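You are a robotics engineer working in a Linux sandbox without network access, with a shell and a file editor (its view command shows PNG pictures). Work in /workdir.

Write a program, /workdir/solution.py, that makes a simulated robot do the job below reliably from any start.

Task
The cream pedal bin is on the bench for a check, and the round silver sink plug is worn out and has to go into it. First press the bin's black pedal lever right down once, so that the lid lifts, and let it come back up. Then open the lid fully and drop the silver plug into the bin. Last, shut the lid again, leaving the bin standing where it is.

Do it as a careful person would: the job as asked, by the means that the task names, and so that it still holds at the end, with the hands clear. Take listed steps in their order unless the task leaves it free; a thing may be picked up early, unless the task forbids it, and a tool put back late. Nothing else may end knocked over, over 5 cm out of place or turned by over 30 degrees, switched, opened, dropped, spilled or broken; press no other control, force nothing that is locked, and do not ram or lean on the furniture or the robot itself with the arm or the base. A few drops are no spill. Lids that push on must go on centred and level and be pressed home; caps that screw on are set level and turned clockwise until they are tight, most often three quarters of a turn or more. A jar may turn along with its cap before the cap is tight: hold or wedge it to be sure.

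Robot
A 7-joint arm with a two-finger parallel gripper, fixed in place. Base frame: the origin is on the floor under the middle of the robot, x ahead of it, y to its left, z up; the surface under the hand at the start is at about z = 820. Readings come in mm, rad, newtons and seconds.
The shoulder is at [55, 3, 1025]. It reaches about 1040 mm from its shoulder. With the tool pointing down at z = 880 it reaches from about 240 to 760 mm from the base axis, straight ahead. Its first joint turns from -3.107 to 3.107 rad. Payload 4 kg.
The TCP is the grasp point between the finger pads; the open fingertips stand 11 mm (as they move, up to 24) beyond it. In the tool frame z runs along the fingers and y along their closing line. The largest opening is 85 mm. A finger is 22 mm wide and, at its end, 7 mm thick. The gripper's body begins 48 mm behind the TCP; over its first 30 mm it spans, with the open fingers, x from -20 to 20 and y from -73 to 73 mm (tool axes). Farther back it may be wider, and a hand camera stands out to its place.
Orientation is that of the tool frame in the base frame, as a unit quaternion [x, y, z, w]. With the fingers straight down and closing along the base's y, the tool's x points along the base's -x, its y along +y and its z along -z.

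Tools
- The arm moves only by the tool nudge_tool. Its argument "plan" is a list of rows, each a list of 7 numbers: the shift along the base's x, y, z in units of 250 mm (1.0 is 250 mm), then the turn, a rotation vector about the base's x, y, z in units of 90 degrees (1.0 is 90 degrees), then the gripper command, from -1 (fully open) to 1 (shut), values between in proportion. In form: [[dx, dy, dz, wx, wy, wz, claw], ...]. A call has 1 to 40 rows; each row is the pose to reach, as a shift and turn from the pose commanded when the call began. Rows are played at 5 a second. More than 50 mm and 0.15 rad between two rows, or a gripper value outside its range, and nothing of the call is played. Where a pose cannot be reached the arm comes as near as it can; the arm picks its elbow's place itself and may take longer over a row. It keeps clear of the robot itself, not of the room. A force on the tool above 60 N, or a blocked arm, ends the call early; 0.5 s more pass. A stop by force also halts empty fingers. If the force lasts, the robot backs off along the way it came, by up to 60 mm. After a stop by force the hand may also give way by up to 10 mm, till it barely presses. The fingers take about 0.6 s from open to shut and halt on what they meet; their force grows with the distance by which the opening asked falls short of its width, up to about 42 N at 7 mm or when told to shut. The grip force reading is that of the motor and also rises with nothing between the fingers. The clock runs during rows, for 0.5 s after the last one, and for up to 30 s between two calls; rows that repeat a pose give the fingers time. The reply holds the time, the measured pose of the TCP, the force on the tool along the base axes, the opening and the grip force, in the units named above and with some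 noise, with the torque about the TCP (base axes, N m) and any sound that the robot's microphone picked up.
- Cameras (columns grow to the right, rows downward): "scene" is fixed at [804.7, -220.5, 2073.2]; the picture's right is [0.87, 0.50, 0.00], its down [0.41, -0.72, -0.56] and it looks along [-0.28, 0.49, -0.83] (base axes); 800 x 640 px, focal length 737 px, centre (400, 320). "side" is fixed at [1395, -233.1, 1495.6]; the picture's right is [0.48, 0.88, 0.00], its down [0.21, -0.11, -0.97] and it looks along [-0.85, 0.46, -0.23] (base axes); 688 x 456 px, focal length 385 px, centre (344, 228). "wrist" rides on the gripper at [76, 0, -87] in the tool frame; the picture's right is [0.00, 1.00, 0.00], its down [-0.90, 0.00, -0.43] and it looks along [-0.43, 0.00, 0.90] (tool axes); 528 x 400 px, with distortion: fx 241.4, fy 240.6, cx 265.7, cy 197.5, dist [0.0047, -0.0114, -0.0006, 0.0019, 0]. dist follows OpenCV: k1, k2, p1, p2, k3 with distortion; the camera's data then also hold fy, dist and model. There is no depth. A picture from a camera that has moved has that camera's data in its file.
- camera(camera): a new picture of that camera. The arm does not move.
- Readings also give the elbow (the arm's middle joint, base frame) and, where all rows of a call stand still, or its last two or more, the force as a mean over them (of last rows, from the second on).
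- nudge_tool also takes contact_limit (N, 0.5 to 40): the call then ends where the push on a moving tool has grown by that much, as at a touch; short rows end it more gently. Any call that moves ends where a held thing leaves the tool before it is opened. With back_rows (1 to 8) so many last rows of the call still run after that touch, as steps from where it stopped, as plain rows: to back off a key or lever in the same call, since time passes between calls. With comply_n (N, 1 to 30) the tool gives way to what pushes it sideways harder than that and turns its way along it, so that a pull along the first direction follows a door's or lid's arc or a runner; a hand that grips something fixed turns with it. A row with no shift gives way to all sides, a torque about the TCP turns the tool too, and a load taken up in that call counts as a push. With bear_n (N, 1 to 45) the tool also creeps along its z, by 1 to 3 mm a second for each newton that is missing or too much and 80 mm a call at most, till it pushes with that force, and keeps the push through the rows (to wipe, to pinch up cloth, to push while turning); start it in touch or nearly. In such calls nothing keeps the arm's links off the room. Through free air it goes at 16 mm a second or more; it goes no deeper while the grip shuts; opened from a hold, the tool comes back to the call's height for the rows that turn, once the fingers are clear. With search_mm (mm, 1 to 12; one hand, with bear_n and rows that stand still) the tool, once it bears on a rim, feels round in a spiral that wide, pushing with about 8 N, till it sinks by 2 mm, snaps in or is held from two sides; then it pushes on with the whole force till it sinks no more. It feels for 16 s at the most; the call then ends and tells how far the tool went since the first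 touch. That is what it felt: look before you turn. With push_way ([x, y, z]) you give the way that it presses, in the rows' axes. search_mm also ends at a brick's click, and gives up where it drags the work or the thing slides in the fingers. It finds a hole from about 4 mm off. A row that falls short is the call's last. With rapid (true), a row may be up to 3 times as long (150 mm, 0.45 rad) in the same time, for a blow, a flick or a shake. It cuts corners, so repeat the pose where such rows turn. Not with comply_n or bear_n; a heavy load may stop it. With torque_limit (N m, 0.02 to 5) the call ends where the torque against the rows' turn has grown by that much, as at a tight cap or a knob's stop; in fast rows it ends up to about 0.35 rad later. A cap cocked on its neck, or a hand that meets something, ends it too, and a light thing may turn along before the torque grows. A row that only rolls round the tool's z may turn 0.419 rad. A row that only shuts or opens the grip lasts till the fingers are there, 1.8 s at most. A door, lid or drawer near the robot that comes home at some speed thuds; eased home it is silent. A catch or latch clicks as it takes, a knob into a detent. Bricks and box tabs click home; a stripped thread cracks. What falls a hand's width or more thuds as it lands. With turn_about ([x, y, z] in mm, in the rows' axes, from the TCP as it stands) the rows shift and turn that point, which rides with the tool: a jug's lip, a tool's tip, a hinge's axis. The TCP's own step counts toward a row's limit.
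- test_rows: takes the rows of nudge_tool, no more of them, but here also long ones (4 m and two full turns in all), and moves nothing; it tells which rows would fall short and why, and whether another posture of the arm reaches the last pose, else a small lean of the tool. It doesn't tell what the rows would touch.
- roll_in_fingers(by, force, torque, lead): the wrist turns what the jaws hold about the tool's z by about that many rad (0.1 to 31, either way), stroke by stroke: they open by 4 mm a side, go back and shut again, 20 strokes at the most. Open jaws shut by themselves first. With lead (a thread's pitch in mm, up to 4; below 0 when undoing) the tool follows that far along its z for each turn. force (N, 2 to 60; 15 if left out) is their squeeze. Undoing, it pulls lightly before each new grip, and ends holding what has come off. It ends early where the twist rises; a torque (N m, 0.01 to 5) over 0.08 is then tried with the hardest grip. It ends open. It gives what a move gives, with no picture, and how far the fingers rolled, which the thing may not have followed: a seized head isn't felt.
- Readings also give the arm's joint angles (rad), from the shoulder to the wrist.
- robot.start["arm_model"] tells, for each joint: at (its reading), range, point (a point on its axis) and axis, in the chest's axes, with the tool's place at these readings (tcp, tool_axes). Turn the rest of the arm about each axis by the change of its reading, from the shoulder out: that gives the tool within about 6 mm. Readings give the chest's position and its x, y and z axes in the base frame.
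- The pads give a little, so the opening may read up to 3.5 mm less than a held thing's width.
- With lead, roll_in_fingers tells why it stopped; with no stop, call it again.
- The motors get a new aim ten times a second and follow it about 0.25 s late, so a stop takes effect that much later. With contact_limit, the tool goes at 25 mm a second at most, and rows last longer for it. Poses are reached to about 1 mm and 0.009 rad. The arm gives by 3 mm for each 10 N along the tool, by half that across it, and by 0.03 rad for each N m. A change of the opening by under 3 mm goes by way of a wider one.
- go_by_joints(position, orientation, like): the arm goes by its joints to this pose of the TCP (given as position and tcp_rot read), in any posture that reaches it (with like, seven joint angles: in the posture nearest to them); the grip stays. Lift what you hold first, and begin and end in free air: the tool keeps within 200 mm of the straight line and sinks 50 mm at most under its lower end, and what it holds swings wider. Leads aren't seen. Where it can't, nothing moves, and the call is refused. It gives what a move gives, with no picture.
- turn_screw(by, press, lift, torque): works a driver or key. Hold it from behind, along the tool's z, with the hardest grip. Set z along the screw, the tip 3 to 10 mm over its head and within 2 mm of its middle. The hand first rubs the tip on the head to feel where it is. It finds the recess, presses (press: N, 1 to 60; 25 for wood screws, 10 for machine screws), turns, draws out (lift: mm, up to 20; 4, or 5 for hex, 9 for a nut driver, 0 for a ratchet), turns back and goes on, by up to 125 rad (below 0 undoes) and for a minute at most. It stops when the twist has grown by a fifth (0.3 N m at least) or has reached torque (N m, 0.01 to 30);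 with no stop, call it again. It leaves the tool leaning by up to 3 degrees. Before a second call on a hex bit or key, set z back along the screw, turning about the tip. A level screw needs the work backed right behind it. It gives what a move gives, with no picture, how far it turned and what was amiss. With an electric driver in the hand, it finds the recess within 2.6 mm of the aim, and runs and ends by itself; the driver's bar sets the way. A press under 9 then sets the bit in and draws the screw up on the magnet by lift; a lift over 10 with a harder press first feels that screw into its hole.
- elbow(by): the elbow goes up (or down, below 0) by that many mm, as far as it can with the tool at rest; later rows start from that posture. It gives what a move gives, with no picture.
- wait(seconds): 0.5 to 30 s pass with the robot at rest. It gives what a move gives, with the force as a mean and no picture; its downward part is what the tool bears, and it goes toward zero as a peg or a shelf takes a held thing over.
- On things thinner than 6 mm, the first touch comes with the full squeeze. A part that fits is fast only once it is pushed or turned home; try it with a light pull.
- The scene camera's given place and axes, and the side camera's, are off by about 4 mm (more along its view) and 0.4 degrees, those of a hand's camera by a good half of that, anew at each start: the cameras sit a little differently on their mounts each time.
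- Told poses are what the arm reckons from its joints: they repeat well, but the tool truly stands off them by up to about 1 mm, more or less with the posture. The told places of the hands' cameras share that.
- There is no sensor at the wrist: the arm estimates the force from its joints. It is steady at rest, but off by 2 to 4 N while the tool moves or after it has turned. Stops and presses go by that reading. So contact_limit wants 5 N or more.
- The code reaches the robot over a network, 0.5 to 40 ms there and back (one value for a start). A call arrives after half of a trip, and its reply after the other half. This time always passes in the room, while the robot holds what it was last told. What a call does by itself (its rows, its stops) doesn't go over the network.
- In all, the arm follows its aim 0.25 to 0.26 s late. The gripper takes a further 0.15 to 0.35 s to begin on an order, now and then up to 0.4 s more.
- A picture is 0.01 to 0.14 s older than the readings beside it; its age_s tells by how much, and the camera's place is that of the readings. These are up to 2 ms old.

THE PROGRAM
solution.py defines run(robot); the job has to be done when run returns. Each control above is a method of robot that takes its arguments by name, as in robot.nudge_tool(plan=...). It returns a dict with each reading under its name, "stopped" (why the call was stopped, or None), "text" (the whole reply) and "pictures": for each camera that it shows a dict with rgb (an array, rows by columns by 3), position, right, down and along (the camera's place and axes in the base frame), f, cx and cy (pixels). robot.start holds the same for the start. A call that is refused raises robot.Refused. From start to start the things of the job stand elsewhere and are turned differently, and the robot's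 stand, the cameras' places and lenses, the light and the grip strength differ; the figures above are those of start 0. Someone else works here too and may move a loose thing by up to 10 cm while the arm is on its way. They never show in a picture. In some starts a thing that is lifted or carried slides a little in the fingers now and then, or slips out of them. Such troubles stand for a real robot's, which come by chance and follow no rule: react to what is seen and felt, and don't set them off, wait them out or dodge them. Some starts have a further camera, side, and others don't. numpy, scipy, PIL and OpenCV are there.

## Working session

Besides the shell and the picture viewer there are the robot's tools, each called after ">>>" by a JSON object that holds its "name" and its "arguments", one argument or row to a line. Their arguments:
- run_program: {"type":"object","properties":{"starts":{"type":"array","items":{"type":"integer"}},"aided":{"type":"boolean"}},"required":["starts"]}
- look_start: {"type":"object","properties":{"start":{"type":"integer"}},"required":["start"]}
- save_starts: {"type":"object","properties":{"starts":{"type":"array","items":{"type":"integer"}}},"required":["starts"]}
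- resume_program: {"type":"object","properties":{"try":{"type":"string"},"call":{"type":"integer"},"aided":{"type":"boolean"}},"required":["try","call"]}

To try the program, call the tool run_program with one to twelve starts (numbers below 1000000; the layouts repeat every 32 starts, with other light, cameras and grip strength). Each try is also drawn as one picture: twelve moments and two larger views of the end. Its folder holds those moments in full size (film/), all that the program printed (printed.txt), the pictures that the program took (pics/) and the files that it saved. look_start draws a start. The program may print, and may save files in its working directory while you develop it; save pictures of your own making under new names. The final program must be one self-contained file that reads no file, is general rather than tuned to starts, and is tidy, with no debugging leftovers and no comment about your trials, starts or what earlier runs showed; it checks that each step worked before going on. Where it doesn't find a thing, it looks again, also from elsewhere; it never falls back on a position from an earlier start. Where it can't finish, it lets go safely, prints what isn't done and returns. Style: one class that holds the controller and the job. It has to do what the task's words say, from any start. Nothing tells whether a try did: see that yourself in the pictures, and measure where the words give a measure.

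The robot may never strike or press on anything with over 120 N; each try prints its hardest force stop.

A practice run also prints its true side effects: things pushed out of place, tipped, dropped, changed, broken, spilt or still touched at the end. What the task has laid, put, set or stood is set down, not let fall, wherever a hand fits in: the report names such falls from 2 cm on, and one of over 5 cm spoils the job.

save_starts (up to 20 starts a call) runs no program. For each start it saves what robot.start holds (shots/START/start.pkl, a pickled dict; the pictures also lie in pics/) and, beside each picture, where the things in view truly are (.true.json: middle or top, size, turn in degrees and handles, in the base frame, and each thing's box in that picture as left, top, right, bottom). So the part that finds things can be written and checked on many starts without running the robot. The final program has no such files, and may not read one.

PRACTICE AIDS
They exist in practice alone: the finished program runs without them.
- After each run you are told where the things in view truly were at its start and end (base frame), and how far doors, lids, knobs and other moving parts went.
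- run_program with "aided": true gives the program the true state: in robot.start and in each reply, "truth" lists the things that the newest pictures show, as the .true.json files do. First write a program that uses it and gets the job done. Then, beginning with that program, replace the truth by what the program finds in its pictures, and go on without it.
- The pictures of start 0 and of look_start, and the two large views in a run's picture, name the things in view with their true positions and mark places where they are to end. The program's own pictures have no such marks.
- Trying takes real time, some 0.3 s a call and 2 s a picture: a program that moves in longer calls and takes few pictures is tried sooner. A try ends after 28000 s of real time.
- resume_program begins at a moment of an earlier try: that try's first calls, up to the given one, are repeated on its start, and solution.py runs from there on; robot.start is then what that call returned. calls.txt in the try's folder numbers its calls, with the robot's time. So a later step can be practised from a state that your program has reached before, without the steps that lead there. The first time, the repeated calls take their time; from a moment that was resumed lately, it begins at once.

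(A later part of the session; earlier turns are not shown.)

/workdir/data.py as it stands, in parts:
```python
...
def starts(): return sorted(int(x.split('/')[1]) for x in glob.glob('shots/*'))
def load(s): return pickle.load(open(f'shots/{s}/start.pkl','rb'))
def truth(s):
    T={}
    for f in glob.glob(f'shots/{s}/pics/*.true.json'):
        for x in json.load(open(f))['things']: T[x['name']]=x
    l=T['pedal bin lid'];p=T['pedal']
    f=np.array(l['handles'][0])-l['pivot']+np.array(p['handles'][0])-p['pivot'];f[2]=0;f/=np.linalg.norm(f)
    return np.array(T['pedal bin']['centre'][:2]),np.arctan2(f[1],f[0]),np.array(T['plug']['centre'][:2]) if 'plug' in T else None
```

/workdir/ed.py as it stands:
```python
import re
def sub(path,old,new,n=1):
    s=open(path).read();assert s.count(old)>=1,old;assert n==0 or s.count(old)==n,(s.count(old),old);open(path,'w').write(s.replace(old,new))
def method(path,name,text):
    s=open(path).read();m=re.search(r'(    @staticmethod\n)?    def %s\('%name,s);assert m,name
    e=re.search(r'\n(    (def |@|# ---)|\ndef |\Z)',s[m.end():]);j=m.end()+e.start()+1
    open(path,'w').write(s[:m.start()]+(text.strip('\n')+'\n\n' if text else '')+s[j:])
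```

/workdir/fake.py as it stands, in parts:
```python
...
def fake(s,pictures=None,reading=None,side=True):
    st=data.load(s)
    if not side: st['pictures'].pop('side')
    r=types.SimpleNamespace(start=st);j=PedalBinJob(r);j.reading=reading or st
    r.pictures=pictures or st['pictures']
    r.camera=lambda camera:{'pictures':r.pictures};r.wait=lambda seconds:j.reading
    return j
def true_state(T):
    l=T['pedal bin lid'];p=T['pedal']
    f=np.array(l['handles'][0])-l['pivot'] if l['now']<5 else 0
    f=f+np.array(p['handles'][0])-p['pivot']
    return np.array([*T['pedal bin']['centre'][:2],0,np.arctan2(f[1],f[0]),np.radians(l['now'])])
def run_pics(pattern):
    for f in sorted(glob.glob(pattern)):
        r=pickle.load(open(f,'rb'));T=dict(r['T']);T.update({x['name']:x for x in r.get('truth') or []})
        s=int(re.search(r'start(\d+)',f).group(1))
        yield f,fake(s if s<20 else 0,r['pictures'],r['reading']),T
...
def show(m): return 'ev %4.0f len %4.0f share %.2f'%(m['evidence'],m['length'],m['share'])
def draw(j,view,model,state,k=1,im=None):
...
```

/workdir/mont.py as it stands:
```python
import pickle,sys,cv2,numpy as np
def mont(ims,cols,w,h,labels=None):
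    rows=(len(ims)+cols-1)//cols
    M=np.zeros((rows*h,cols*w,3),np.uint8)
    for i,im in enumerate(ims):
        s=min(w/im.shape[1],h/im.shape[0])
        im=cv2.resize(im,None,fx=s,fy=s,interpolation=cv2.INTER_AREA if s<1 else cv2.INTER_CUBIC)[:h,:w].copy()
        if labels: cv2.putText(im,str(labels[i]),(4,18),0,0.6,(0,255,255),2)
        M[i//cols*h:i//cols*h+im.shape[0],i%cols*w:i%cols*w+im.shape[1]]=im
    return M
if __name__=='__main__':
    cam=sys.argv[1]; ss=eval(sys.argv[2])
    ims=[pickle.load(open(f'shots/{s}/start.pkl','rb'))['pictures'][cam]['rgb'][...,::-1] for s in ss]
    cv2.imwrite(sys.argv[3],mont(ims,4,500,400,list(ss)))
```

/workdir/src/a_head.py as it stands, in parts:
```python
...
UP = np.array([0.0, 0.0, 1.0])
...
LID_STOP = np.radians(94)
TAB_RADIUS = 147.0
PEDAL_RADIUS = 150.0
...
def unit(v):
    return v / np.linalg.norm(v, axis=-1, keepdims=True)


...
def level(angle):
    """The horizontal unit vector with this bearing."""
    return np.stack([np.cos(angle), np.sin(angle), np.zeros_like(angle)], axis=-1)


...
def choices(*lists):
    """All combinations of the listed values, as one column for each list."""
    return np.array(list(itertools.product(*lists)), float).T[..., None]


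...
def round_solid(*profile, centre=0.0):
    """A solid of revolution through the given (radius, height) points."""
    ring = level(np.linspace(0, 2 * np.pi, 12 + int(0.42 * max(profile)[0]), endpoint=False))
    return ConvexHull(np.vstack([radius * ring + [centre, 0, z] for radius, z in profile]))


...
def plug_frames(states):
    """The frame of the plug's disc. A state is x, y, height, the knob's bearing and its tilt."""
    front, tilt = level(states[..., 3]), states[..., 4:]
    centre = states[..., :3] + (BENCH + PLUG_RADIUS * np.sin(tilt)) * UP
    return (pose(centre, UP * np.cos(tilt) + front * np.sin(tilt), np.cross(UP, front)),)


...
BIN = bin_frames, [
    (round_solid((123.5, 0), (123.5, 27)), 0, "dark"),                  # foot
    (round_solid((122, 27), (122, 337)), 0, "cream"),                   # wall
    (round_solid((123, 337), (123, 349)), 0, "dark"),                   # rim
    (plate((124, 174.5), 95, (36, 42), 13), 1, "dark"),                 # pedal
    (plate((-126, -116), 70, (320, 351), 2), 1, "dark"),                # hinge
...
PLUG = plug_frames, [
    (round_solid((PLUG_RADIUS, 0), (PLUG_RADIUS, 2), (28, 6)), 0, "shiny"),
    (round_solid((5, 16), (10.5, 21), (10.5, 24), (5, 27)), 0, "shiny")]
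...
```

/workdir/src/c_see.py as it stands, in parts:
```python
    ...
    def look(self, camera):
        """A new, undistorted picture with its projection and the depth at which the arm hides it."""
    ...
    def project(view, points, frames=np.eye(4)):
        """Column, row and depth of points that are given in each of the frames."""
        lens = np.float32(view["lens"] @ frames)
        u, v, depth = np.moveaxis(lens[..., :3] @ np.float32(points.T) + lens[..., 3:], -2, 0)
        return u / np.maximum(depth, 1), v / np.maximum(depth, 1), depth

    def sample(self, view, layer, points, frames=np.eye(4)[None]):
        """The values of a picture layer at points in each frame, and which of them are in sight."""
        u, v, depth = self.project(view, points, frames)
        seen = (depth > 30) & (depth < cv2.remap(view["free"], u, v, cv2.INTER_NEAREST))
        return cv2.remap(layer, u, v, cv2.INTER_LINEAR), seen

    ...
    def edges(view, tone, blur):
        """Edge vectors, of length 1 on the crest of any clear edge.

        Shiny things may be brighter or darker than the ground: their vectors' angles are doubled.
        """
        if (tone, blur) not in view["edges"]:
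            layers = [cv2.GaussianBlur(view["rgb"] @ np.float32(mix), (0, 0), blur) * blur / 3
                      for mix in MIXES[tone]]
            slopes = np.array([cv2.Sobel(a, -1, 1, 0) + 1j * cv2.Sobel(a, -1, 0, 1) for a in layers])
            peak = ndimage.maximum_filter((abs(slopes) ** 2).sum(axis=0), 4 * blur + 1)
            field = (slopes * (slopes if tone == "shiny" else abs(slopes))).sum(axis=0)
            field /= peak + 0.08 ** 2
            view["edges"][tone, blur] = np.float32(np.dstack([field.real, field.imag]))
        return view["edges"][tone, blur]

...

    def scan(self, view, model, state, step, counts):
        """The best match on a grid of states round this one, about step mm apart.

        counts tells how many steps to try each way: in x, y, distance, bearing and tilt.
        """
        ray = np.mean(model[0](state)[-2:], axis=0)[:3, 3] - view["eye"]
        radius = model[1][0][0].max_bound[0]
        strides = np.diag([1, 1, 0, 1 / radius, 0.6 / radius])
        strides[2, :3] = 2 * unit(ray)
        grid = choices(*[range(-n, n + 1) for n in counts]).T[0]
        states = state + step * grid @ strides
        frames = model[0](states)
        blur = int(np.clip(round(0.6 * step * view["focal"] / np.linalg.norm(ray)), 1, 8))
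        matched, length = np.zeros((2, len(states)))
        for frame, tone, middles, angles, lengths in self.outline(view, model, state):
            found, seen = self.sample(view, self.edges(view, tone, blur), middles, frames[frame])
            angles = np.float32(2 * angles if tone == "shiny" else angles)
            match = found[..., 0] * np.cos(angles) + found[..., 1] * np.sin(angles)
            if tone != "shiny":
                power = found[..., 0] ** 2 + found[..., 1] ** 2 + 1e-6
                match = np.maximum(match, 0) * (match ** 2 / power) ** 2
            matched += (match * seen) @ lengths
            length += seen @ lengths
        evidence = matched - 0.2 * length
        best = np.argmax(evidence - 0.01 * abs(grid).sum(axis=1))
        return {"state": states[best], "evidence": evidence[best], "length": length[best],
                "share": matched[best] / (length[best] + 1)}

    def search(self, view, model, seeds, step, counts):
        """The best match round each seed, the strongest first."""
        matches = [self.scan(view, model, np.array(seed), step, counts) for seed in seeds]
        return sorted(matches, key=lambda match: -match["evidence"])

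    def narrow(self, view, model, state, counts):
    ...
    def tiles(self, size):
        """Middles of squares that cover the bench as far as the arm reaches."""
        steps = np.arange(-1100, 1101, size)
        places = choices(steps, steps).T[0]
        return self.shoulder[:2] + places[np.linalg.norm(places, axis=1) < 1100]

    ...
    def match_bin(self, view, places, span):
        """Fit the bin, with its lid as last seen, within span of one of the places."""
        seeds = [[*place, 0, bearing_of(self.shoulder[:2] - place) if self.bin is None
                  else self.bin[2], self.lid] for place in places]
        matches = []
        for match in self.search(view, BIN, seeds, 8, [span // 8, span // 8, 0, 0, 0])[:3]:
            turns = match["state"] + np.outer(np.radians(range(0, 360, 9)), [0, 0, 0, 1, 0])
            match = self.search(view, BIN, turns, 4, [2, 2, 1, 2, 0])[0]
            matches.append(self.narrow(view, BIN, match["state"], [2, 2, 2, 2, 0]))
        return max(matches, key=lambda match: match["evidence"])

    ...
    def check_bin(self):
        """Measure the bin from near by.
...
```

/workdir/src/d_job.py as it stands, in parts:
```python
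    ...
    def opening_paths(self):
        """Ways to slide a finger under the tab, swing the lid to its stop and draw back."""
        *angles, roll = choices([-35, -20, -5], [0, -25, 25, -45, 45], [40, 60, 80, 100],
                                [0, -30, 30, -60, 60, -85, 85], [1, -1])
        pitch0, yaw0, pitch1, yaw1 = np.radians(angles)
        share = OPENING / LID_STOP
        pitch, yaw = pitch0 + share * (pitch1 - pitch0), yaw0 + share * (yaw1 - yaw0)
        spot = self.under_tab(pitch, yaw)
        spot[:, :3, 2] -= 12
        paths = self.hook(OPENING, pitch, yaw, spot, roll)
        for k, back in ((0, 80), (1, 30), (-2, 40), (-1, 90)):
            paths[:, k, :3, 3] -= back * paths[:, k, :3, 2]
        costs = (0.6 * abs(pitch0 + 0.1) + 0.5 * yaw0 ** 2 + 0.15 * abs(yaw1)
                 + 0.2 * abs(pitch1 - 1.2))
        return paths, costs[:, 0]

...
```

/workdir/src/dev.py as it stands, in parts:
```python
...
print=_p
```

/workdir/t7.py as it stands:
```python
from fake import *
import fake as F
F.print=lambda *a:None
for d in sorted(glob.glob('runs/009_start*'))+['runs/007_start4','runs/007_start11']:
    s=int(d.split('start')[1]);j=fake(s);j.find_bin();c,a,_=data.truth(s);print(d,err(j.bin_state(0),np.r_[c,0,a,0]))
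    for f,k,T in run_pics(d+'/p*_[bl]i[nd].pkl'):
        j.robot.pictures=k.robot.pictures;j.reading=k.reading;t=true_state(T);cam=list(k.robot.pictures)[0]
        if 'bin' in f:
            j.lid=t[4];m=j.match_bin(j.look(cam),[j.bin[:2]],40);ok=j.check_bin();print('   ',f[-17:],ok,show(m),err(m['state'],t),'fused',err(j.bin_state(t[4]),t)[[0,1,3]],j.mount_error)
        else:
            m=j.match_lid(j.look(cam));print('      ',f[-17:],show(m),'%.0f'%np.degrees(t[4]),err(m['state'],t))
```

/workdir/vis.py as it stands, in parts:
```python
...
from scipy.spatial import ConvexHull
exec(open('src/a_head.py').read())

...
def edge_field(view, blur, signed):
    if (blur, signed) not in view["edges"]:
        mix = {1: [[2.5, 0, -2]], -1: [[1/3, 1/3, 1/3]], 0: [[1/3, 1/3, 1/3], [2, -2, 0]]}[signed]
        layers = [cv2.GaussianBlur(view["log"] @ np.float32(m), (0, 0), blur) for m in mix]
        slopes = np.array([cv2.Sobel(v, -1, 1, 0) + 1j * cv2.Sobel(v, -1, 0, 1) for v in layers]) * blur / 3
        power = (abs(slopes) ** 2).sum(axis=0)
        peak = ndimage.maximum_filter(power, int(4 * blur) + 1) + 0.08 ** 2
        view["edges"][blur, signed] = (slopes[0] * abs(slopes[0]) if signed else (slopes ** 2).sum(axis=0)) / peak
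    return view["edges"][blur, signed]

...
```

```bash
cd /workdir && python - <<'EOF'
from ed import *
sub('src/c_see.py','''            match = self.search(view, BIN, turns, 4, [2, 2, 1, 2, 0])[0]
            matches.append''','''            kept = self.scan(view, BIN, turns[0], 4, [2, 2, 1, 2, 0])
            match = self.search(view, BIN, turns, 4, [2, 2, 1, 2, 0])[0]
            if self.bin is not None and match["evidence"] < kept["evidence"] + 50:
                match = kept
            matches.append''')
sub('src/d_job.py','''        spot[:, :3, 2] -= 12
''','''        spot[:, :3, 2] += [45, -12, -12]
''')
sub('src/a_head.py','TAB_RADIUS = 147.0','TAB_RADIUS = 145.0')
EOF
python t7.py | grep -E "p04|p05|p06|p1._wrist_bin|Error" | cut -c1-125 | awk '{print}' | head -50
cat > t8.py <<'EOF'
from fake import *
from mont import mont
ims=[];lab=[]
for s in data.starts():
    j=fake(s);c,a,p=data.truth(s);o=[]
    for cam in('scene','side','wrist'):
        v=j.look(cam);t=time.time()
        ms=j.search(v,PLUG,[[*q,0,0,0] for q in j.tiles(150)],3,[25,25,0,0,0])[:10]
        ms=sorted([j.narrow(v,PLUG,m['state'],[1,1,0,0,0]) for m in ms],key=lambda m:-m['evidence'])
        good=[m for m in ms if np.linalg.norm(m['state'][:2]-p)<35];bad=[m for m in ms if np.linalg.norm(m['state'][:2]-p)>=35]
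        o.append('%s %s %s bad %s'%(cam,show(good[0]) if good else '-',good[0]['state'][:2]-p if good else '',show(bad[0])))
        if bad[0]['evidence']>35:
            u,w,_=j.project(v,bad[0]['state'][None,:3]+820*UP);im=draw(j,v,PLUG,bad[0]['state'],2);x,y=max(int(u[0]*2)-80,0),max(int(w[0]*2)-80,0);ims.append(im[y:y+160,x:x+160]);lab.append('%d %d'%(s,bad[0]['evidence']))
    print(s,' | '.join(o),'%.1f'%(time.time()-t),flush=True)
cv2.imwrite('v/a.png',mont(ims,10,160,160,lab))
EOF
time python t8.py
```

```text
    p04_wrist_bin.pkl True ev  473 len 1090 share 0.63 [-1.2 -2.1 -2.6  2.1  0. ] fused [-1.  -1.1  2.1] [-2.5 -0.5  0.1]
       p05_wrist_lid.pkl ev  278 len  649 share 0.63 94 [-1.1 -0.1 -0.  -0.1  0.1]
       p06_scene_lid.pkl ev  985 len 2286 share 0.63 94 [ 2.9  1.4 -0.9  0.4 -0.2]
    p15_wrist_bin.pkl True ev  356 len  915 share 0.59 [-0.6 -0.1 -0.  -0.1  0. ] fused [-1.  -0.8 -0.1] [-2.2 -0.2 -0. ]
    p04_wrist_bin.pkl True ev  483 len 1223 share 0.59 [ -1.7   0.6   1.1 106.9   0. ] fused [ -1.1  -0.3 106.9] [ 0.7 -1.3  
       p05_wrist_lid.pkl ev   25 len   47 share 0.72 94 [  3.3  -5.2 -16.9 106.9 -22. ]
       p06_scene_lid.pkl ev  378 len 2334 share 0.36 94 [  4.9   0.5  10.  104.2 -32.7]
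    p12_wrist_bin.pkl True ev  408 len  985 share 0.61 [-1.1  0.9  1.  -0.1  0. ] fused [-0.7  0.2 -0.1] [ 0.8 -1.   1. ]
    p04_wrist_bin.pkl True ev  781 len 1657 share 0.67 [ 1.7  3.   3.4 -0.   0. ] fused [ 2.2  1.3 -0. ] [-2.8  0.5  1.6]
       p05_wrist_lid.pkl ev  185 len  426 share 0.63 94 [ 3.7  2.6 -1.   0.3 -0.1]
       p06_scene_lid.pkl ev  898 len 2388 share 0.58 94 [ 2.   5.3  5.6  0.  -0.5]
    p12_wrist_bin.pkl True ev  416 len  851 share 0.69 [ 3.2  2.1 -1.   0.   0. ] fused [2.2 1.5 0. ] [-2.8  0.4  0.7]
    p04_wrist_bin.pkl True ev  408 len 1107 share 0.57 [0.1 0.3 0.5 0.3 0. ] fused [-0.1  0.1  0.3] [-0.3 -0.8  0.6]
       p05_wrist_lid.pkl ev  212 len  663 share 0.52 94 [ 1.1 -1.4 -1.   0.4 -0.1]
       p06_scene_lid.pkl ev  961 len 2486 share 0.59 94 [-0.9 -7.   5.9  0.8  0.1]
    p15_wrist_bin.pkl True ev  314 len  931 share 0.54 [-0.1 -0.4  0.   0.4  0. ] fused [-0.2 -0.1  0.4] [-0.5 -0.7  0.6]
    p04_wrist_bin.pkl True ev  614 len 1676 share 0.57 [  -2.6    2.     1.6 -163.     0. ] fused [  -2.     1.2 -163. ] [-0.
       p05_wrist_lid.pkl ev   16 len   60 share 0.45 94 [   7.6   10.2   -2.9 -161.2  -38.7]
       p06_scene_lid.pkl ev  583 len 2259 share 0.46 94 [  13.8   -6.1   -2.4 -165.4  -15.9]
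    p15_wrist_bin.pkl True ev  331 len  991 share 0.53 [-1.2  0.9  0.9  0.3  0. ] fused [-1.6  0.6  0.3] [-0.7 -0.1  1.6]
    p04_wrist_bin.pkl True ev  507 len 1128 share 0.65 [-1.2 -1.   3.4 -0.3  0. ] fused [ 0.  -1.5 -0.3] [-2.5 -1.6  0.3]
       p05_wrist_lid.pkl ev  133 len  425 share 0.51 94 [-2.5 -1.5  0.   1.   0. ]
       p06_scene_lid.pkl ev 1065 len 2459 share 0.63 94 [-8.5  4.  -0.   0.1  0.1]
    p12_wrist_bin.pkl True ev  319 len  974 share 0.53 [-1.1 -1.   1.   0.1  0. ] fused [ 1.9 -2.7  0.1] [-2.6 -2.2  1.3]
    p04_wrist_bin.pkl True ev  523 len 1105 share 0.67 [-4.7  3.   0.  -1.8  0. ] fused [-1.9  2.6 -1.8] [ 0.7 -1.9 -0.6]
       p05_wrist_lid.pkl ev  210 len  373 share 0.76 94 [-1.6  0.7  1.   0.7 -0.1]
       p06_scene_lid.pkl ev  681 len 2423 share 0.48 94 [-5.6 -1.6 -8.7  0.   0.7]
    p12_wrist_bin.pkl True ev  312 len  789 share 0.59 [-2.2  1.6  2.   0.5  0. ] fused [-1.9  1.1  0.5] [ 0.2 -1.3  0.9]
    p04_wrist_bin.pkl True ev  485 len 1164 share 0.62 [  0.5  -1.7   2.3 118.1   0. ] fused [ -0.2  -0.8 118.1] [1.7 1.1 0.4
       p05_wrist_lid.pkl ev    3 len   11 share 0.46 94 [  5.8   6.4   7.7 121.4 -30.2]
       p06_scene_lid.pkl ev  512 len 2106 share 0.44 94 [-11.8   7.3   2.5 119.5 -46.4]
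    p12_wrist_bin.pkl True ev  374 len  985 share 0.58 [-0.7  0.2  0.  -0.5  0. ] fused [-0.3 -0.2 -0.5] [1.9 1.  0.6]
    p04_wrist_bin.pkl True ev  454 len 1211 share 0.57 [ -3.9   5.7   4.6 127.6   0. ] fused [ -2.2   2.8 127.6] [ 4.7 -0.7 -
       p05_wrist_lid.pkl ev    3 len   10 share 0.45 94 [  2.4   2.7  -8.  126.  -35. ]
       p06_scene_lid.pkl ev  186 len 1613 share 0.31 94 [ -3.5  -9.5  -9.9 129.4 -25.8]
    p12_wrist_bin.pkl True ev  383 len 1068 share 0.56 [ 0.2  1.3 -0.  -0.3  0. ] fused [-1.5  1.2 -0.3] [ 4.3 -1.2 -3.6]
    p04_wrist_bin.pkl True ev  439 len  937 share 0.67 [1.1 2.1 1.2 0.2 0. ] fused [1.1 0.4 0.2] [-0.7  1.8  0.9]
       p05_wrist_lid.pkl ev  123 len  280 share 0.64 94 [10.1 -1.6  0.   1.6 -1.9]
       p06_scene_lid.pkl ev  816 len 2264 share 0.56 94 [-6.1  9.  -4.9  0.   0.5]
    p12_wrist_bin.pkl True ev  327 len  773 share 0.62 [ 3.1  2.4  0.  -0.7  0. ] fused [ 2.2  1.2 -0.7] [0.3 1.5 0.8]
    p04_wrist_bin.pkl True ev  397 len 1269 share 0.51 [  2.5   0.5   0.  101.2   0. ] fused [  0.6   0.4 101.2] [-0.2  1.5  
       p05_wrist_lid.pkl ev    0 len    0 share 0.00 94 [  0.6   0.4   0.  101.1 -94. ]
       p06_scene_lid.pkl ev  517 len 2149 share 0.44 94 [10.3 -0.   4.4 95.1  4.5]
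    p12_wrist_bin.pkl True ev  445 len  904 share 0.69 [ 0.7  1.  -1.  -0.2  0. ] fused [ 0.9  0.2 -0.2] [-0.2  1.4  0.2]
0 scene ev   74 len  258 share 0.48 [4.  1.6] bad ev   20 len   44 share 0.64 | side ev   30 len  203 share 0.35 [10.5 -5.4] bad ev   27 len  207 share 0.33 | wrist -  bad ev   36 len  185 share 0.39 1.6
1 scene ev   54 len  263 share 0.40 [9.5 4.9] bad ev   20 len  138 share 0.35 | side ev   18 len  207 share 0.28 [-1.5 -2.1] bad ev   35 len  204 share 0.37 | wrist ev   19 len   34 share 0.73 [  5.  -10.1] bad ev   21 len   41 share 0.70 1.8
2 scene ev   62 len  268 share 0.43 [12.5 -7.1] bad ev   21 len  248 share 0.28 | side ev   63 len  247 share 0.45 [ 4.5 -1.6] bad ev   53 len  206 share 0.46 | wrist -  bad ev   25 len  189 share 0.33 1.8
3 scene ev   65 len  260 share 0.45 [-9.9  3.2] bad ev   22 len   68 share 0.51 | side ev   54 len  255 share 0.41 [ 2.6 -3.8] bad ev   52 len  203 share 0.46 | wrist ev   90 len  262 share 0.54 [5.6 2.7] bad ev   31 len   73 share 0.61 1.9
4 scene ev   76 len  264 share 0.49 [-2.  12.5] bad ev   46 len  192 share 0.44 | side ev   39 len  209 share 0.38 [2.  5.5] bad ev   18 len   33 share 0.72 | wrist ev   74 len  260 share 0.48 [0. 3.] bad ev   31 len   73 share 0.61 2.0
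5 scene ev   55 len  255 share 0.41 [-9.   3.4] bad ev   32 len  103 share 0.50 | side ev   50 len  221 share 0.43 [-0.5 -0.6] bad ev   35 len  205 share 0.37 | wrist -  bad ev   42 len  171 share 0.44 1.7
6 scene ev   52 len  256 share 0.40 [-17.9   1.5] bad ev   39 len  207 share 0.39 | side ev   39 len  220 share 0.38 [ 3.1 -7.5] bad ev   25 len  200 share 0.32 | wrist ev   78 len  258 share 0.50 [-0.4  4. ] bad ev   35 len   73 share 0.67 2.1
7 scene ev   85 len  269 share 0.51 [-7.5  7.5] bad ev   35 len  250 share 0.34 | side -  bad ev   46 len  203 share 0.43 | wrist -  bad ev   38 len  150 share 0.45 1.8
8 scene ev   67 len  258 share 0.46 [-9.5 -8.4] bad ev   27 len   76 share 0.54 | side ev   89 len  253 share 0.55 [ 4.5 -3.4] bad ev   29 len  201 share 0.34 | wrist -  bad ev   33 len   73 share 0.65 1.9
9 scene ev   27 len  262 share 0.30 [-4.6 -7.8] bad ev   35 len  246 share 0.34 | side ev   35 len  203 share 0.37 [-18.1  11.7] bad ev   53 len  203 share 0.46 | wrist ev  112 len  279 share 0.60 [ 2.4 -5.8] bad ev   28 len   73 share 0.58 1.8
10 scene ev   76 len  260 share 0.49 [  5.1 -10.1] bad ev   23 len   50 share 0.66 | side ev   62 len  248 share 0.45 [ 3.1 -4.6] bad ev   60 len  204 share 0.49 | wrist ev   52 len  247 share 0.41 [-1.4 -0.1] bad ev   29 len   83 share 0.54 1.9
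11 scene ev   77 len  264 share 0.49 [9.1 2. ] bad ev   22 len   66 share 0.53 | side -  bad ev   31 len  200 share 0.35 | wrist -  bad ev   28 len  211 share 0.33 1.9
12 scene ev   53 len  249 share 0.41 [-1.5  9. ] bad ev   20 len   58 share 0.54 | side ev   35 len  223 share 0.36 [-6.5 -3. ] bad ev   61 len  208 share 0.49 | wrist ev   38 len  248 share 0.35 [ 2.5 -2. ] bad ev   17 len   53 share 0.51 1.9
13 scene ev   93 len  275 share 0.53 [6.6 4.9] bad ev   40 len  249 share 0.36 | side ev   54 len  236 share 0.43 [-0.9  0.9] bad ev   47 len  205 share 0.42 | wrist -  bad ev   31 len   73 share 0.61 1.8
14 scene ev   53 len  261 share 0.40 [-4.  10.4] bad ev   31 len  215 share 0.34 | side ev   34 len  209 share 0.36 [-12.   -1.6] bad ev   46 len  198 share 0.43 | wrist ev   94 len  268 share 0.55 [ 1.5 -7.1] bad ev   35 len   73 share 0.67 1.8
15 scene ev   49 len  250 share 0.40 [4.  3.9] bad ev   23 len  256 share 0.29 | side -  bad ev   23 len  134 share 0.37 | wrist ev   38 len  246 share 0.35 [6.  3.9] bad ev   30 len  139 share 0.41 2.0
16 scene ev   64 len  256 share 0.45 [-3.1 -8.9] bad ev   33 len  205 share 0.36 | side ev   30 len  223 share 0.33 [-0.6 -8.9] bad ev   52 len  203 share 0.46 | wrist ev   24 len   79 share 0.50 [5.9 1.1] bad ev   24 len  237 share 0.30 1.7
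17 scene ev   61 len  261 share 0.43 [ -6.7 -10.9] bad ev   31 len  250 share 0.32 | side ev   84 len  253 share 0.53 [ 0.8 -4.9] bad ev   44 len  203 share 0.41 | wrist ev   91 len  276 share 0.53 [1.8 1.1] bad ev   29 len  100 share 0.49 1.8
18 scene ev   54 len  264 share 0.40 [  2.9 -10.3] bad ev   40 len  197 share 0.40 | side ev   34 len  248 share 0.33 [ -4.1 -13.8] bad ev   55 len  203 share 0.47 | wrist -  bad ev   39 len   73 share 0.72 1.8
19 scene ev   49 len  251 share 0.39 [16.4  2.5] bad ev   22 len   57 share 0.57 | side ev   51 len  226 share 0.42 [-3.6 -5.5] bad ev   49 len  206 share 0.44 | wrist ev   46 len  227 share 0.40 [ 0.9 -1.5] bad ev   27 len  238 share 0.31 1.8
real	1m43.808s
user	1m42.991s
sys	0m0.405s
```

View /workdir/v/a.png

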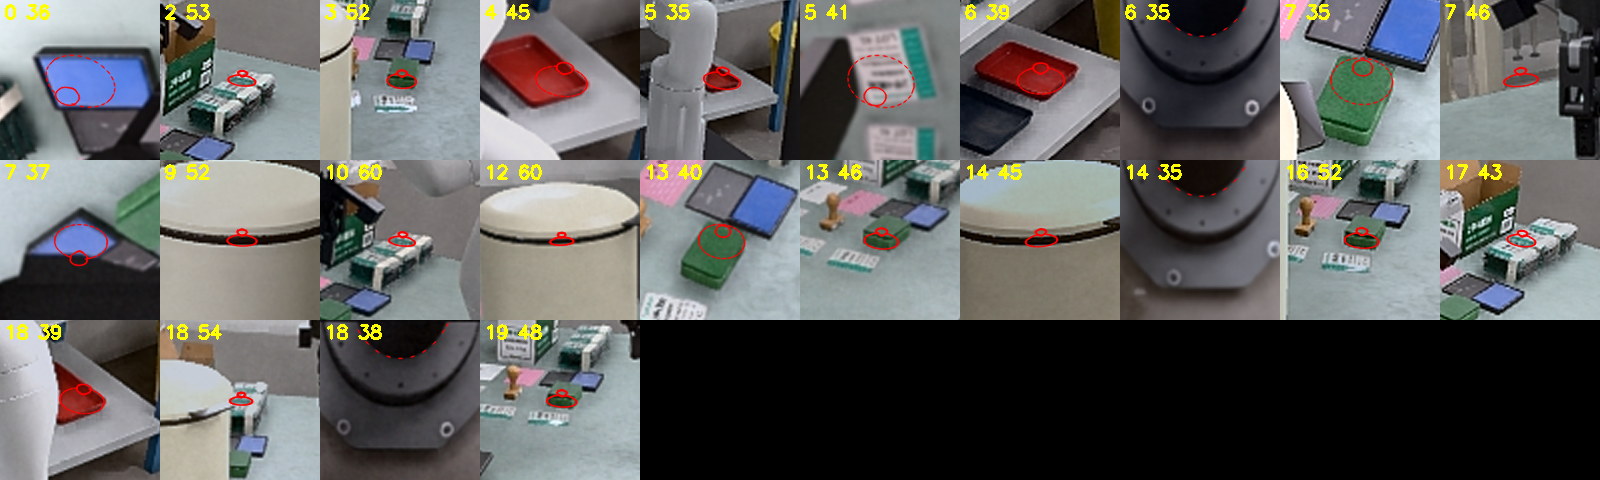

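```bash
cd /workdir && python - <<'EOF'
from ed import *
method('src/c_see.py','scan','''
    def scan(self, view, model, state, step, counts):
        """The best match on a grid of states round this one, about step mm apart.

        counts tells how many steps to try each way: in x, y, distance, bearing and tilt.
        """
        outline, frames = list(self.outline(view, model, state)), model[0](state)
        rays = np.vstack([middles @ frames[k][:3, :3].T + frames[k][:3, 3] - view["eye"]
                          for k, _, middles, _, _ in outline] or [UP])
        near = np.percentile(np.linalg.norm(rays, axis=1), 20)
        blur = int(np.clip(round(0.7 * step * view["focal"] / near), 1, 8))
        radius = model[1][0][0].max_bound[0]
        strides = np.diag([1, 1, 0, 1 / radius, 0.6 / radius])
        strides[2, :3] = UP if view["on hand"] else 2 * unit(rays.mean(axis=0))
        grid = choices(*[range(-n, n + 1) for n in counts]).T[0]
        states = state + step * grid @ strides
        frames = model[0](states)
        matched, length = np.zeros((2, len(states)))
        for frame, tone, middles, angles, lengths in outline:
            found, seen = self.sample(view, self.edges(view, tone, blur), middles, frames[frame])
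            angles = np.float32(2 * angles if tone == "shiny" else angles)
            match = found[..., 0] * np.cos(angles) + found[..., 1] * np.sin(angles)
            aligned = match ** 2 / (found[..., 0] ** 2 + found[..., 1] ** 2 + 1e-6)
            matched += (np.maximum(match, 0) * aligned ** 2 * seen) @ lengths
            length += seen @ lengths
        evidence = matched - 0.2 * length
        best = np.argmax(evidence - 0.01 * abs(grid).sum(axis=1))
        return {"state": states[best], "evidence": evidence[best], "length": length[best],
                "share": matched[best] / (length[best] + 1)}
''')
sub('src/c_see.py','''            peak = ndimage.maximum_filter((abs(slopes) ** 2).sum(axis=0), 4 * blur + 1)
''','''            power = (abs(slopes) ** 2).sum(axis=0)
''')
sub('src/c_see.py','''            field /= peak + 0.08 ** 2
''','''            field /= np.sqrt(power * ndimage.maximum_filter(power, 4 * blur + 1)) + 0.07 ** 2
''')
EOF
python t7.py > t7.txt; grep -E "_bin|Error" t7.txt | cut -c1-112 ; grep _lid t7.txt | awk '{print $1,$3,$7,$8,$(NF-1),$NF}' | sed 's/p.._//;s/_lid.pkl//' | sort -k1,1 -k4,4 | paste - - - -
cat > t8.py <<'EOF'
from fake import *
from mont import mont
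rows=[]
def feats(j,v,st):
    ring=level(np.linspace(0,2*np.pi,24,endpoint=False));fr=plug_frames(st[None])[0]
    a,sa=j.sample(v,v['rgb'],np.vstack([r*ring+4*UP for r in(17,22,27)]),fr);b,sb=j.sample(v,v['rgb'],np.vstack([r*ring for r in(44,50)]),fr)
    if sa.sum()<5 or sb.sum()<5:return np.zeros(7)
    a=np.median(a[sa],0)+.05;B=b[sb]+.05;b=np.median(B,0)
    return np.r_[a[1],np.log(a[[0,2]]/a[1]),b[1],np.log(b[[0,2]]/b[1]),(abs(np.log(B/b)).max(1)<.15).mean()]
np.set_printoptions(precision=2)
for s in data.starts():
    j=fake(s);c,a,p=data.truth(s);o=[]
    for ci,cam in enumerate(('scene','side','wrist')):
        v=j.look(cam);t=time.time()
        ms=j.search(v,PLUG,[[*q,0,0,0] for q in j.tiles(150)],3,[25,25,0,0,0])[:10]
        for m in [j.narrow(v,PLUG,m['state'],[1,1,0,0,0]) for m in ms]:
            rows.append([s,ci,np.linalg.norm(m['state'][:2]-p),m['evidence'],m['length'],m['share'],*feats(j,v,m['state'])])
np.save('plugf.npy',rows)
EOF
python t8.py; python - <<'EOF'
import numpy as np
np.set_printoptions(suppress=True,precision=2,linewidth=200)
R=np.load('/workdir/plugf.npy')
for ci in range(3):
    g=R[(R[:,1]==ci)&(R[:,2]<20)&(R[:,4]>150)&(R[:,3]>30)];print(ci,len(g));print(np.percentile(g[:,3:],[0,10,50,100],axis=0))
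    b=R[(R[:,1]==ci)&(R[:,2]>45)];print(b[np.argsort(-b[:,3])[:8]])
EOF
```

```text
    p01_wrist_bin.pkl True ev  367 len  656 share 0.76 [-3.9 -0.1  0.5  0.   0. ] fused [-3.9 -0.1  0. ] [-0.  -
    p04_wrist_bin.pkl True ev  550 len 1090 share 0.70 [-0.9 -1.6 -2.5  2.4  0. ] fused [-1.2 -0.8  2.4] [-2.4 -
    p15_wrist_bin.pkl True ev  430 len  915 share 0.67 [-0.7  0.2 -0.5 -0.1  0. ] fused [-1.  -0.8 -0.1] [-2.  -
    p01_wrist_bin.pkl True ev  470 len  848 share 0.75 [-0.7 -0.7  3.   0.2  0. ] fused [-0.7 -0.7  0.2] [-0.  -
    p04_wrist_bin.pkl True ev  592 len 1114 share 0.73 [-1.2 -1.2  1.  -0.1  0. ] fused [-0.4 -0.7 -0.1] [ 0.6 -
    p12_wrist_bin.pkl True ev  500 len  987 share 0.71 [-0.4 -0.2  0.5 -0.1  0. ] fused [-0.4 -0.2 -0.1] [ 0.7 -
    p01_wrist_bin.pkl True ev  370 len  656 share 0.76 [ 0.8  3.4 -0.5 -0.2  0. ] fused [ 0.8  3.4 -0.2] [ 0.   
    p04_wrist_bin.pkl True ev  905 len 1657 share 0.75 [1.3 1.9 3.5 0.2 0. ] fused [1.9 1.2 0.2] [-2.7  0.6  0.8
    p12_wrist_bin.pkl True ev  488 len  851 share 0.77 [ 2.9  1.7 -0.5  0.   0. ] fused [2.2 1.3 0. ] [-2.6  0.6
    p01_wrist_bin.pkl True ev  317 len  656 share 0.68 [ 0.4 -0.3  1.  -0.1  0. ] fused [ 0.4 -0.3 -0.1] [ 0.  -
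    p04_wrist_bin.pkl True ev  468 len 1108 share 0.62 [ 0.4 -0.3  0.   0.8  0. ] fused [ 0.4 -0.2  0.8] [-0.  -
    p15_wrist_bin.pkl True ev  336 len  928 share 0.56 [-1.1 -2.2 -9.5  1.1  0. ] fused [0.3 3.3 1.1] [-0.4 -3. 
    p01_wrist_bin.pkl True ev  476 len  862 share 0.75 [-2.4  2.   2.5  0.2  0. ] fused [-2.4  2.   0.2] [ 0.  -
    p04_wrist_bin.pkl True ev  907 len 1796 share 0.70 [-1.4  2.5  1.5  0.2  0. ] fused [-1.7  1.   0.2] [-0.8 -
    p15_wrist_bin.pkl True ev  395 len  991 share 0.60 [-0.7  1.   0.5  0.4  0. ] fused [-1.5  0.7  0.4] [-0.9 -
    p01_wrist_bin.pkl True ev  507 len  861 share 0.79 [ 1.6  0.1  4.  -0.   0. ] fused [ 1.6  0.1 -0. ] [ 0.  -
    p04_wrist_bin.pkl True ev  566 len 1127 share 0.70 [ 1.1 -1.4  3.5 -0.1  0. ] fused [ 0.  -2.1 -0.1] [-2.8 -
    p12_wrist_bin.pkl True ev  399 len  967 share 0.61 [-3.5 -3.6 -6.   1.5  0. ] fused [-0.  -0.7  1.5] [-4.3 -
    p01_wrist_bin.pkl True ev  347 len  655 share 0.73 [-1.6 -0.1  2.5  0.2  0. ] fused [-1.6 -0.1  0.2] [-0.  -
    p04_wrist_bin.pkl True ev  589 len 1104 share 0.73 [-2.1  2.4  0.  -1.8  0. ] fused [-1.6  1.5 -1.8] [ 0.4 -
    p12_wrist_bin.pkl True ev  371 len  801 share 0.66 [-0.6  1.   0.   0.5  0. ] fused [-1.6  1.3  0.5] [ 0.1 -
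    p01_wrist_bin.pkl True ev  376 len  658 share 0.77 [ 0.7 -2.  -0.5 -0.1  0. ] fused [ 0.7 -2.  -0.1] [ 0.   
    p04_wrist_bin.pkl True ev  574 len 1107 share 0.72 [ 0.7 -1.   2.  -0.1  0. ] fused [-0.3 -0.6 -0.1] [1.6 1.
    p12_wrist_bin.pkl True ev  451 len  987 share 0.66 [-0.3  0.4  0.  -0.5  0. ] fused [-0.2  0.  -0.5] [1.7 1.
    p01_wrist_bin.pkl True ev  368 len  657 share 0.76 [ 4.4  2.9 -2.  -0.2  0. ] fused [ 4.4  2.9 -0.2] [-0.   
    p04_wrist_bin.pkl True ev  553 len 1145 share 0.68 [-5.1  4.9  5.   2.3  0. ] fused [-2.3  2.3  2.3] [ 4.9 -
    p12_wrist_bin.pkl True ev  464 len 1069 share 0.63 [-0.3  1.8  0.  -0.5  0. ] fused [-1.5  1.4 -0.5] [ 4.4 -
    p01_wrist_bin.pkl True ev  356 len  650 share 0.75 [-0.9  0.8 -1.  -0.   0. ] fused [-0.9  0.8 -0. ] [-0.   
    p04_wrist_bin.pkl True ev  514 len  937 share 0.75 [1.6 1.8 1.  0.2 0. ] fused [1.2 0.3 0.2] [-0.8  1.7  0.7
    p12_wrist_bin.pkl True ev  383 len  782 share 0.69 [ 3.2  2.8  0.5 -0.7  0. ] fused [ 2.4  1.2 -0.7] [0.4 1.
    p01_wrist_bin.pkl True ev  361 len  651 share 0.75 [-0.  -1.1 -1.5 -0.1  0. ] fused [-0.  -1.1 -0.1] [-0.   
    p04_wrist_bin.pkl True ev  487 len 1124 share 0.63 [ 1.5  0.4 -0.5 -0.5  0. ] fused [ 0.5  0.5 -0.5] [-0.6  
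    p12_wrist_bin.pkl True ev  534 len  904 share 0.79 [ 0.5  1.  -0.5 -0.1  0. ] fused [ 0.7  0.6 -0.1] [-0.5  
scene 1004 0.68 -0 0.5 0.1]	scene 1030 0.70 -0 -0.1 1.4]	scene 1104 0.69 -0 -0.4 0.4]	scene 1106 0.76 -0 -0.5 0.8]
scene 1113 0.69 -0 -0.5 0.6]	scene 1123 0.67 -0 -0.8 0.7]	scene 1132 0.68 -0 -0.8 0.6]	scene 1141 0.76 -0 -0.2 0.7]
scene 1170 0.76 -0 0. 0.7]	scene 1198 0.73 -0 1. ]	scene 1205 0.77 -0 0.5 0.6]	scene 1207 0.73 -0 1. ]
scene 682 0.58 -0 -0.5 -0.4]	scene 698 0.58 -0 -0.2 1.4]	scene 863 0.75 -0 -0.5 0.7]	scene 940 0.72 -0 -0.5 0.6]
scene 950 0.69 -0 0. 1.4]	scene 959 0.67 -0 0.3 0.4]	scene 977 0.69 -0 -0.1 1.3]	scene 985 0.64 -0 -0.1 -0.4]
scene 989 0.72 -0 0.3 1.3]	scene 994 0.65 -0 -0.1 -0.3]	scene 984 0.64 67 -0.2 0.8]	scene 1019 0.65 68 -0.9 -0.8]
scene 1032 0.65 68 0.8 0.2]	scene 1040 0.69 68 -0.2 0.2]	scene 1125 0.68 68 0.5 -0.2]	scene 1168 0.73 68 0. ]
scene 1195 0.73 68 -0.1 0.1]	scene 708 0.65 68 -0.3 1.2]	scene 870 0.60 68 -1. 0.6]	scene 895 0.61 68 0.2 -1.5]
scene 975 0.65 68 0.1 0.6]	scene 1030 0.65 94 0. 0.5]	scene 1062 0.64 94 -0.6 -0.4]	scene 1064 0.65 94 0. -0.2]
scene 1180 0.69 94 0.4 -0.9]	scene 1195 0.72 94 0.4 -0.2]	scene 1200 0.68 94 0.8 -0.1]	scene 1226 0.73 94 -0.1 -0.1]
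scene 1245 0.70 94 -0.5 -0.5]	scene 1285 0.72 94 0.1 0.2]	scene 609 0.51 94 0.2 1.6]	scene 948 0.60 94 0. 0.7]
wrist 343 0.53 -0 1.9 0.1]	wrist 380 0.67 -0 0. ]	wrist 401 0.56 -0 0. ]	wrist 468 0.62 -0 -0.5 0.1]
wrist 543 0.68 -0 1. 0.1]	wrist 564 0.70 -0 -0.4 0.1]	wrist 572 0.72 -0 1.8 0.1]	wrist 589 0.72 -0 -1.7 0.1]
wrist 592 0.73 -0 0. ]	wrist 593 0.74 -0 -0.1 0.1]	wrist 926 0.71 -0 0.2 0.6]	wrist 144 0.71 94 2.3 0.6]
wrist 145 0.73 94 -0.2 -1.2]	wrist 157 0.57 94 1.9 0.5]	wrist 196 0.69 94 0.2 -0.2]	wrist 207 0.52 94 -0.8 1.3]
wrist 222 0.72 94 0.3 -0.1]	wrist 235 0.83 94 0.5 -0.1]	wrist 236 0.79 94 -0.1 0.3]	wrist 259 0.82 94 -0.8 -0.1]
wrist 277 0.63 94 -1. 1.3]	wrist 343 0.81 94 -0.4 0.1]		
0 23
[[ 33.01 249.11   0.32   0.95  -0.04  -0.02   1.13  -0.1   -0.01   0.52]
 [ 57.79 251.59   0.42   1.15  -0.03   0.01   1.21  -0.1   -0.     0.69]
 [ 69.18 261.25   0.46   1.66  -0.01   0.03   1.37  -0.07   0.01   1.  ]
 [107.89 275.38   0.59   1.88   0.02   0.06   1.48  -0.05   0.02   1.  ]]
[[  10.      0.    600.68   58.07  234.65    0.45    1.46    0.19   -1.41    1.68    0.03    0.      0.77]
 [  16.      0.   1063.68   33.15  204.74    0.36    0.41    1.09   -0.19    0.36    1.04   -0.11    0.02]
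 [  16.      0.    904.42   30.86  109.32    0.48    1.63   -0.      0.05    1.19    0.      0.03    0.48]
 [   6.      0.   1105.34   28.29  206.76    0.34    0.32    1.3    -0.05    0.23    1.4    -0.18    0.1 ]
 [   6.      0.   1105.34   28.29  206.76    0.34    0.32    1.3    -0.05    0.23    1.4    -0.18    0.1 ]
 [  16.      0.    734.32   26.93  247.8     0.31    1.17   -0.08    0.01    1.25   -0.06    0.01    0.52]
 [   9.      0.    384.1    26.7    53.95    0.68    0.      0.      0.      0.      0.      0.      0.  ]
 [   5.      0.   1077.2    25.75  131.66    0.39    0.33    1.17   -0.18    1.15    0.09    0.04    0.72]]
1 16
[[ 36.2  202.6    0.37   0.83  -0.03  -0.03   1.04  -0.1   -0.03   0.67]
 [ 42.23 209.43   0.38   0.92  -0.02  -0.02   1.12  -0.1   -0.02   0.77]
 [ 53.63 231.05   0.44   1.16  -0.01   0.02   1.2   -0.08  -0.     1.  ]
 [ 93.06 255.04   0.57   1.61   0.02   0.05   1.49  -0.07   0.01   1.  ]]
[[  10.      1.   1371.86   62.16  204.1     0.5     1.12   -0.25   -0.01    1.45   -0.02   -0.01    0.54]
 [   2.      1.   1307.26   53.61  206.16    0.46    1.14   -0.33   -0.02    1.52   -0.05    0.02    0.46]
 [  12.      1.    718.5    53.04  202.15    0.46    0.24    1.02    0.04    0.33    0.02    0.1     0.04]
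 [  18.      1.   1503.49   52.31  208.83    0.45    1.33   -0.19    0.      1.62   -0.06    0.01    0.85]
 [  13.      1.   1191.7    47.76  197.09    0.44    1.15   -0.21   -0.02    1.41   -0.02    0.      0.69]
 [  13.      1.   1191.7    47.76  197.09    0.44    1.15   -0.21   -0.02    1.41   -0.02    0.      0.69]
 [  17.      1.   1114.08   47.38  202.57    0.43    1.27   -0.36   -0.03    1.57   -0.04    0.02    0.69]
 [  16.      1.   1194.59   47.09  208.95    0.42    1.1    -0.29   -0.02    1.44   -0.06    0.02    0.62]]
2 11
[[ 42.9  226.98   0.37   1.03  -0.     0.02   1.22  -0.08  -0.01   0.92]
 [ 49.43 246.45   0.4    1.11   0.     0.02   1.26  -0.07  -0.01   0.94]
 [ 91.67 258.38   0.55   1.39   0.04   0.03   1.42  -0.05   0.01   1.  ]
 [113.49 278.64   0.61   1.81   0.07   0.05   1.71  -0.02   0.02   1.  ]]
[[ 18.     2.   574.54  38.74  72.86   0.72   0.14   0.16   0.01   0.59   0.02   0.07   0.39]
 [  6.     2.   330.79  34.68  72.89   0.67   0.09  -0.04   0.38   0.56   0.01   0.11   0.28]
 [ 14.     2.   242.25  34.16  72.9    0.66   0.15   0.32  -0.24   0.75   0.     0.06   0.22]
 [  7.     2.   591.74  33.6   72.89   0.65   0.13   0.1    0.23   0.66   0.02   0.07   0.11]
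 [  6.     2.   435.3   32.32 111.18   0.49   1.98   0.03   0.04   0.64  -0.1    0.05   0.21]
 [  0.     2.   738.15  32.    72.85   0.63   0.11   0.11   0.11   0.52   0.02   0.07   0.28]
 [  8.     2.   539.97  31.88  72.85   0.63   0.14   0.06   0.45   0.67  -0.02   0.08   0.33]
 [ 13.     2.   516.8   30.62  72.88   0.61   0.17   0.18   0.02   0.7    0.02   0.05   0.22]]
```

```bash
cd /workdir && python - <<'EOF'
from ed import *
sub('src/c_see.py','''        evidence = matched - 0.2 * length
''','''        evidence = matched - length * (0.2 + view["on hand"] * (states[:, 2] / 35) ** 2)
''')
EOF
cat > t9.py <<'EOF'
from fake import *
import fake as F
F.print=lambda *a:None
V=[]
for d in sorted(glob.glob('runs/009_start*'))+['runs/007_start4','runs/007_start11']:
    s=int(d.split('start')[1]);j=fake(s);c,a,p=data.truth(s);j.bin=np.r_[c,a]
    V.append((j,j.look('scene'),np.r_[p,0,0,0]))
    for f,k,T in run_pics(d+'/p*wrist_[bp]*.pkl'):
        j.robot.pictures=k.robot.pictures;j.reading=k.reading;t=true_state(T)
        if 'bin' in f:
            if t[4]<.1: j.check_bin()
        else: V.append((j,j.look('wrist'),np.r_[T['plug']['centre'][:2],0,0,0]))
def model(d): return plug_frames,[(round_solid((d['r'],d['z0']),(d['r'],d['z1']),(28,6)),0,'shiny'),(round_solid((5,d['k0']-4),(d['kr'],d['k0']),(d['kr'],d['k1']),(5,d['k2'])),0,'shiny')]
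d=dict(r=34,z0=0,z1=2,kr=10.5,k0=21,k1=24,k2=27)
S=[j.narrow(v,PLUG,j.scan(v,PLUG,t,3,[10,10,0,0,0])['state'],[1,1,0,0,0])['state'] for j,v,t in V]
def sc(d):
    M=model(d);return np.mean([j.scan(v,M,s,.3,[3,3,0,0,0])['share'] for (j,v,t),s in zip(V,S)])
b=sc(d);print(b)
for st in(1,.5,.25):
    for k in d:
        for sg in(1,-1):
            while (x:=sc({**d,k:d[k]+sg*st}))>b: b=x;d[k]+=sg*st
    print(b,d)
M=model(d)
for (j,v,t) in V:
    if v['on hand']:
        m=j.narrow(v,M,j.scan(v,M,t,3,[40,40,0,0,0])['state'],[1,1,0,0,0]);print(show(m),(m['state']-t)[:2],end=' | ')
EOF
python t9.py
```

```text
0.5545901119553321
0.5726773681596173 {'r': 34, 'z0': 1, 'z1': 3, 'kr': 9.5, 'k0': 21, 'k1': 23, 'k2': 27}
0.5848202071694414 {'r': 34, 'z0': 2.0, 'z1': 3.5, 'kr': 10.0, 'k0': 17.5, 'k1': 22.5, 'k2': 27}
0.5853621119274204 {'r': 34, 'z0': 2.5, 'z1': 3.5, 'kr': 10.0, 'k0': 18.0, 'k1': 22.75, 'k2': 27}
ev  117 len  276 share 0.62 [ 0.  -0.5] | ev  134 len  275 share 0.68 [  0. -19.] | ev  131 len  275 share 0.67 [0.5 0.5] | ev  123 len  275 share 0.65 [-0.5  0. ] | ev   95 len  275 share 0.54 [-1.5 -0.5] | ev   98 len  275 share 0.55 [-1. -1.] | ev  109 len  273 share 0.60 [ 0.5 -0.5] | ev  102 len  267 share 0.58 [ 0.  -0.5] | ev  106 len  273 share 0.58 [-0.5  1. ] | ev   83 len  178 share 0.66 [-2.  -0.5] | ev   94 len  273 share 0.54 [-1.  1.] | ev  117 len  267 share 0.64 [-1.5  1. ] | ev  117 len  273 share 0.63 [-1.5  2. ] | ev  122 len  266 share 0.66 [ 0.5 -5. ] | ev  115 len  273 share 0.62 [-2.   2.5] | ev  111 len  267 share 0.61 [-1.5  2. ] | ev  101 len  273 share 0.57 [0. 0.] | ev  120 len  267 share 0.65 [-0.5  0. ] | ev  108 len  273 share 0.59 [-1.  1.] | ev  110 len  267 share 0.61 [-1.   0.5] | ev  117 len  276 share 0.62 [0. 0.] | ev  126 len  274 share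 0.66 [-0.5 -0.5] | ev  122 len  273 share 0.64 [-1.5 -1. ] | ev  107 len  267 share 0.60 [-1.  -0.5] | ev  113 len  273 share 0.61 [0.5 1.5] | ev   47 len  269 share 0.37 [3. 3.] | ev  117 len  275 share 0.62 [ 1.5 -0.5] | ev  132 len  275 share 0.68 [ 1.  -0.5] | 
```

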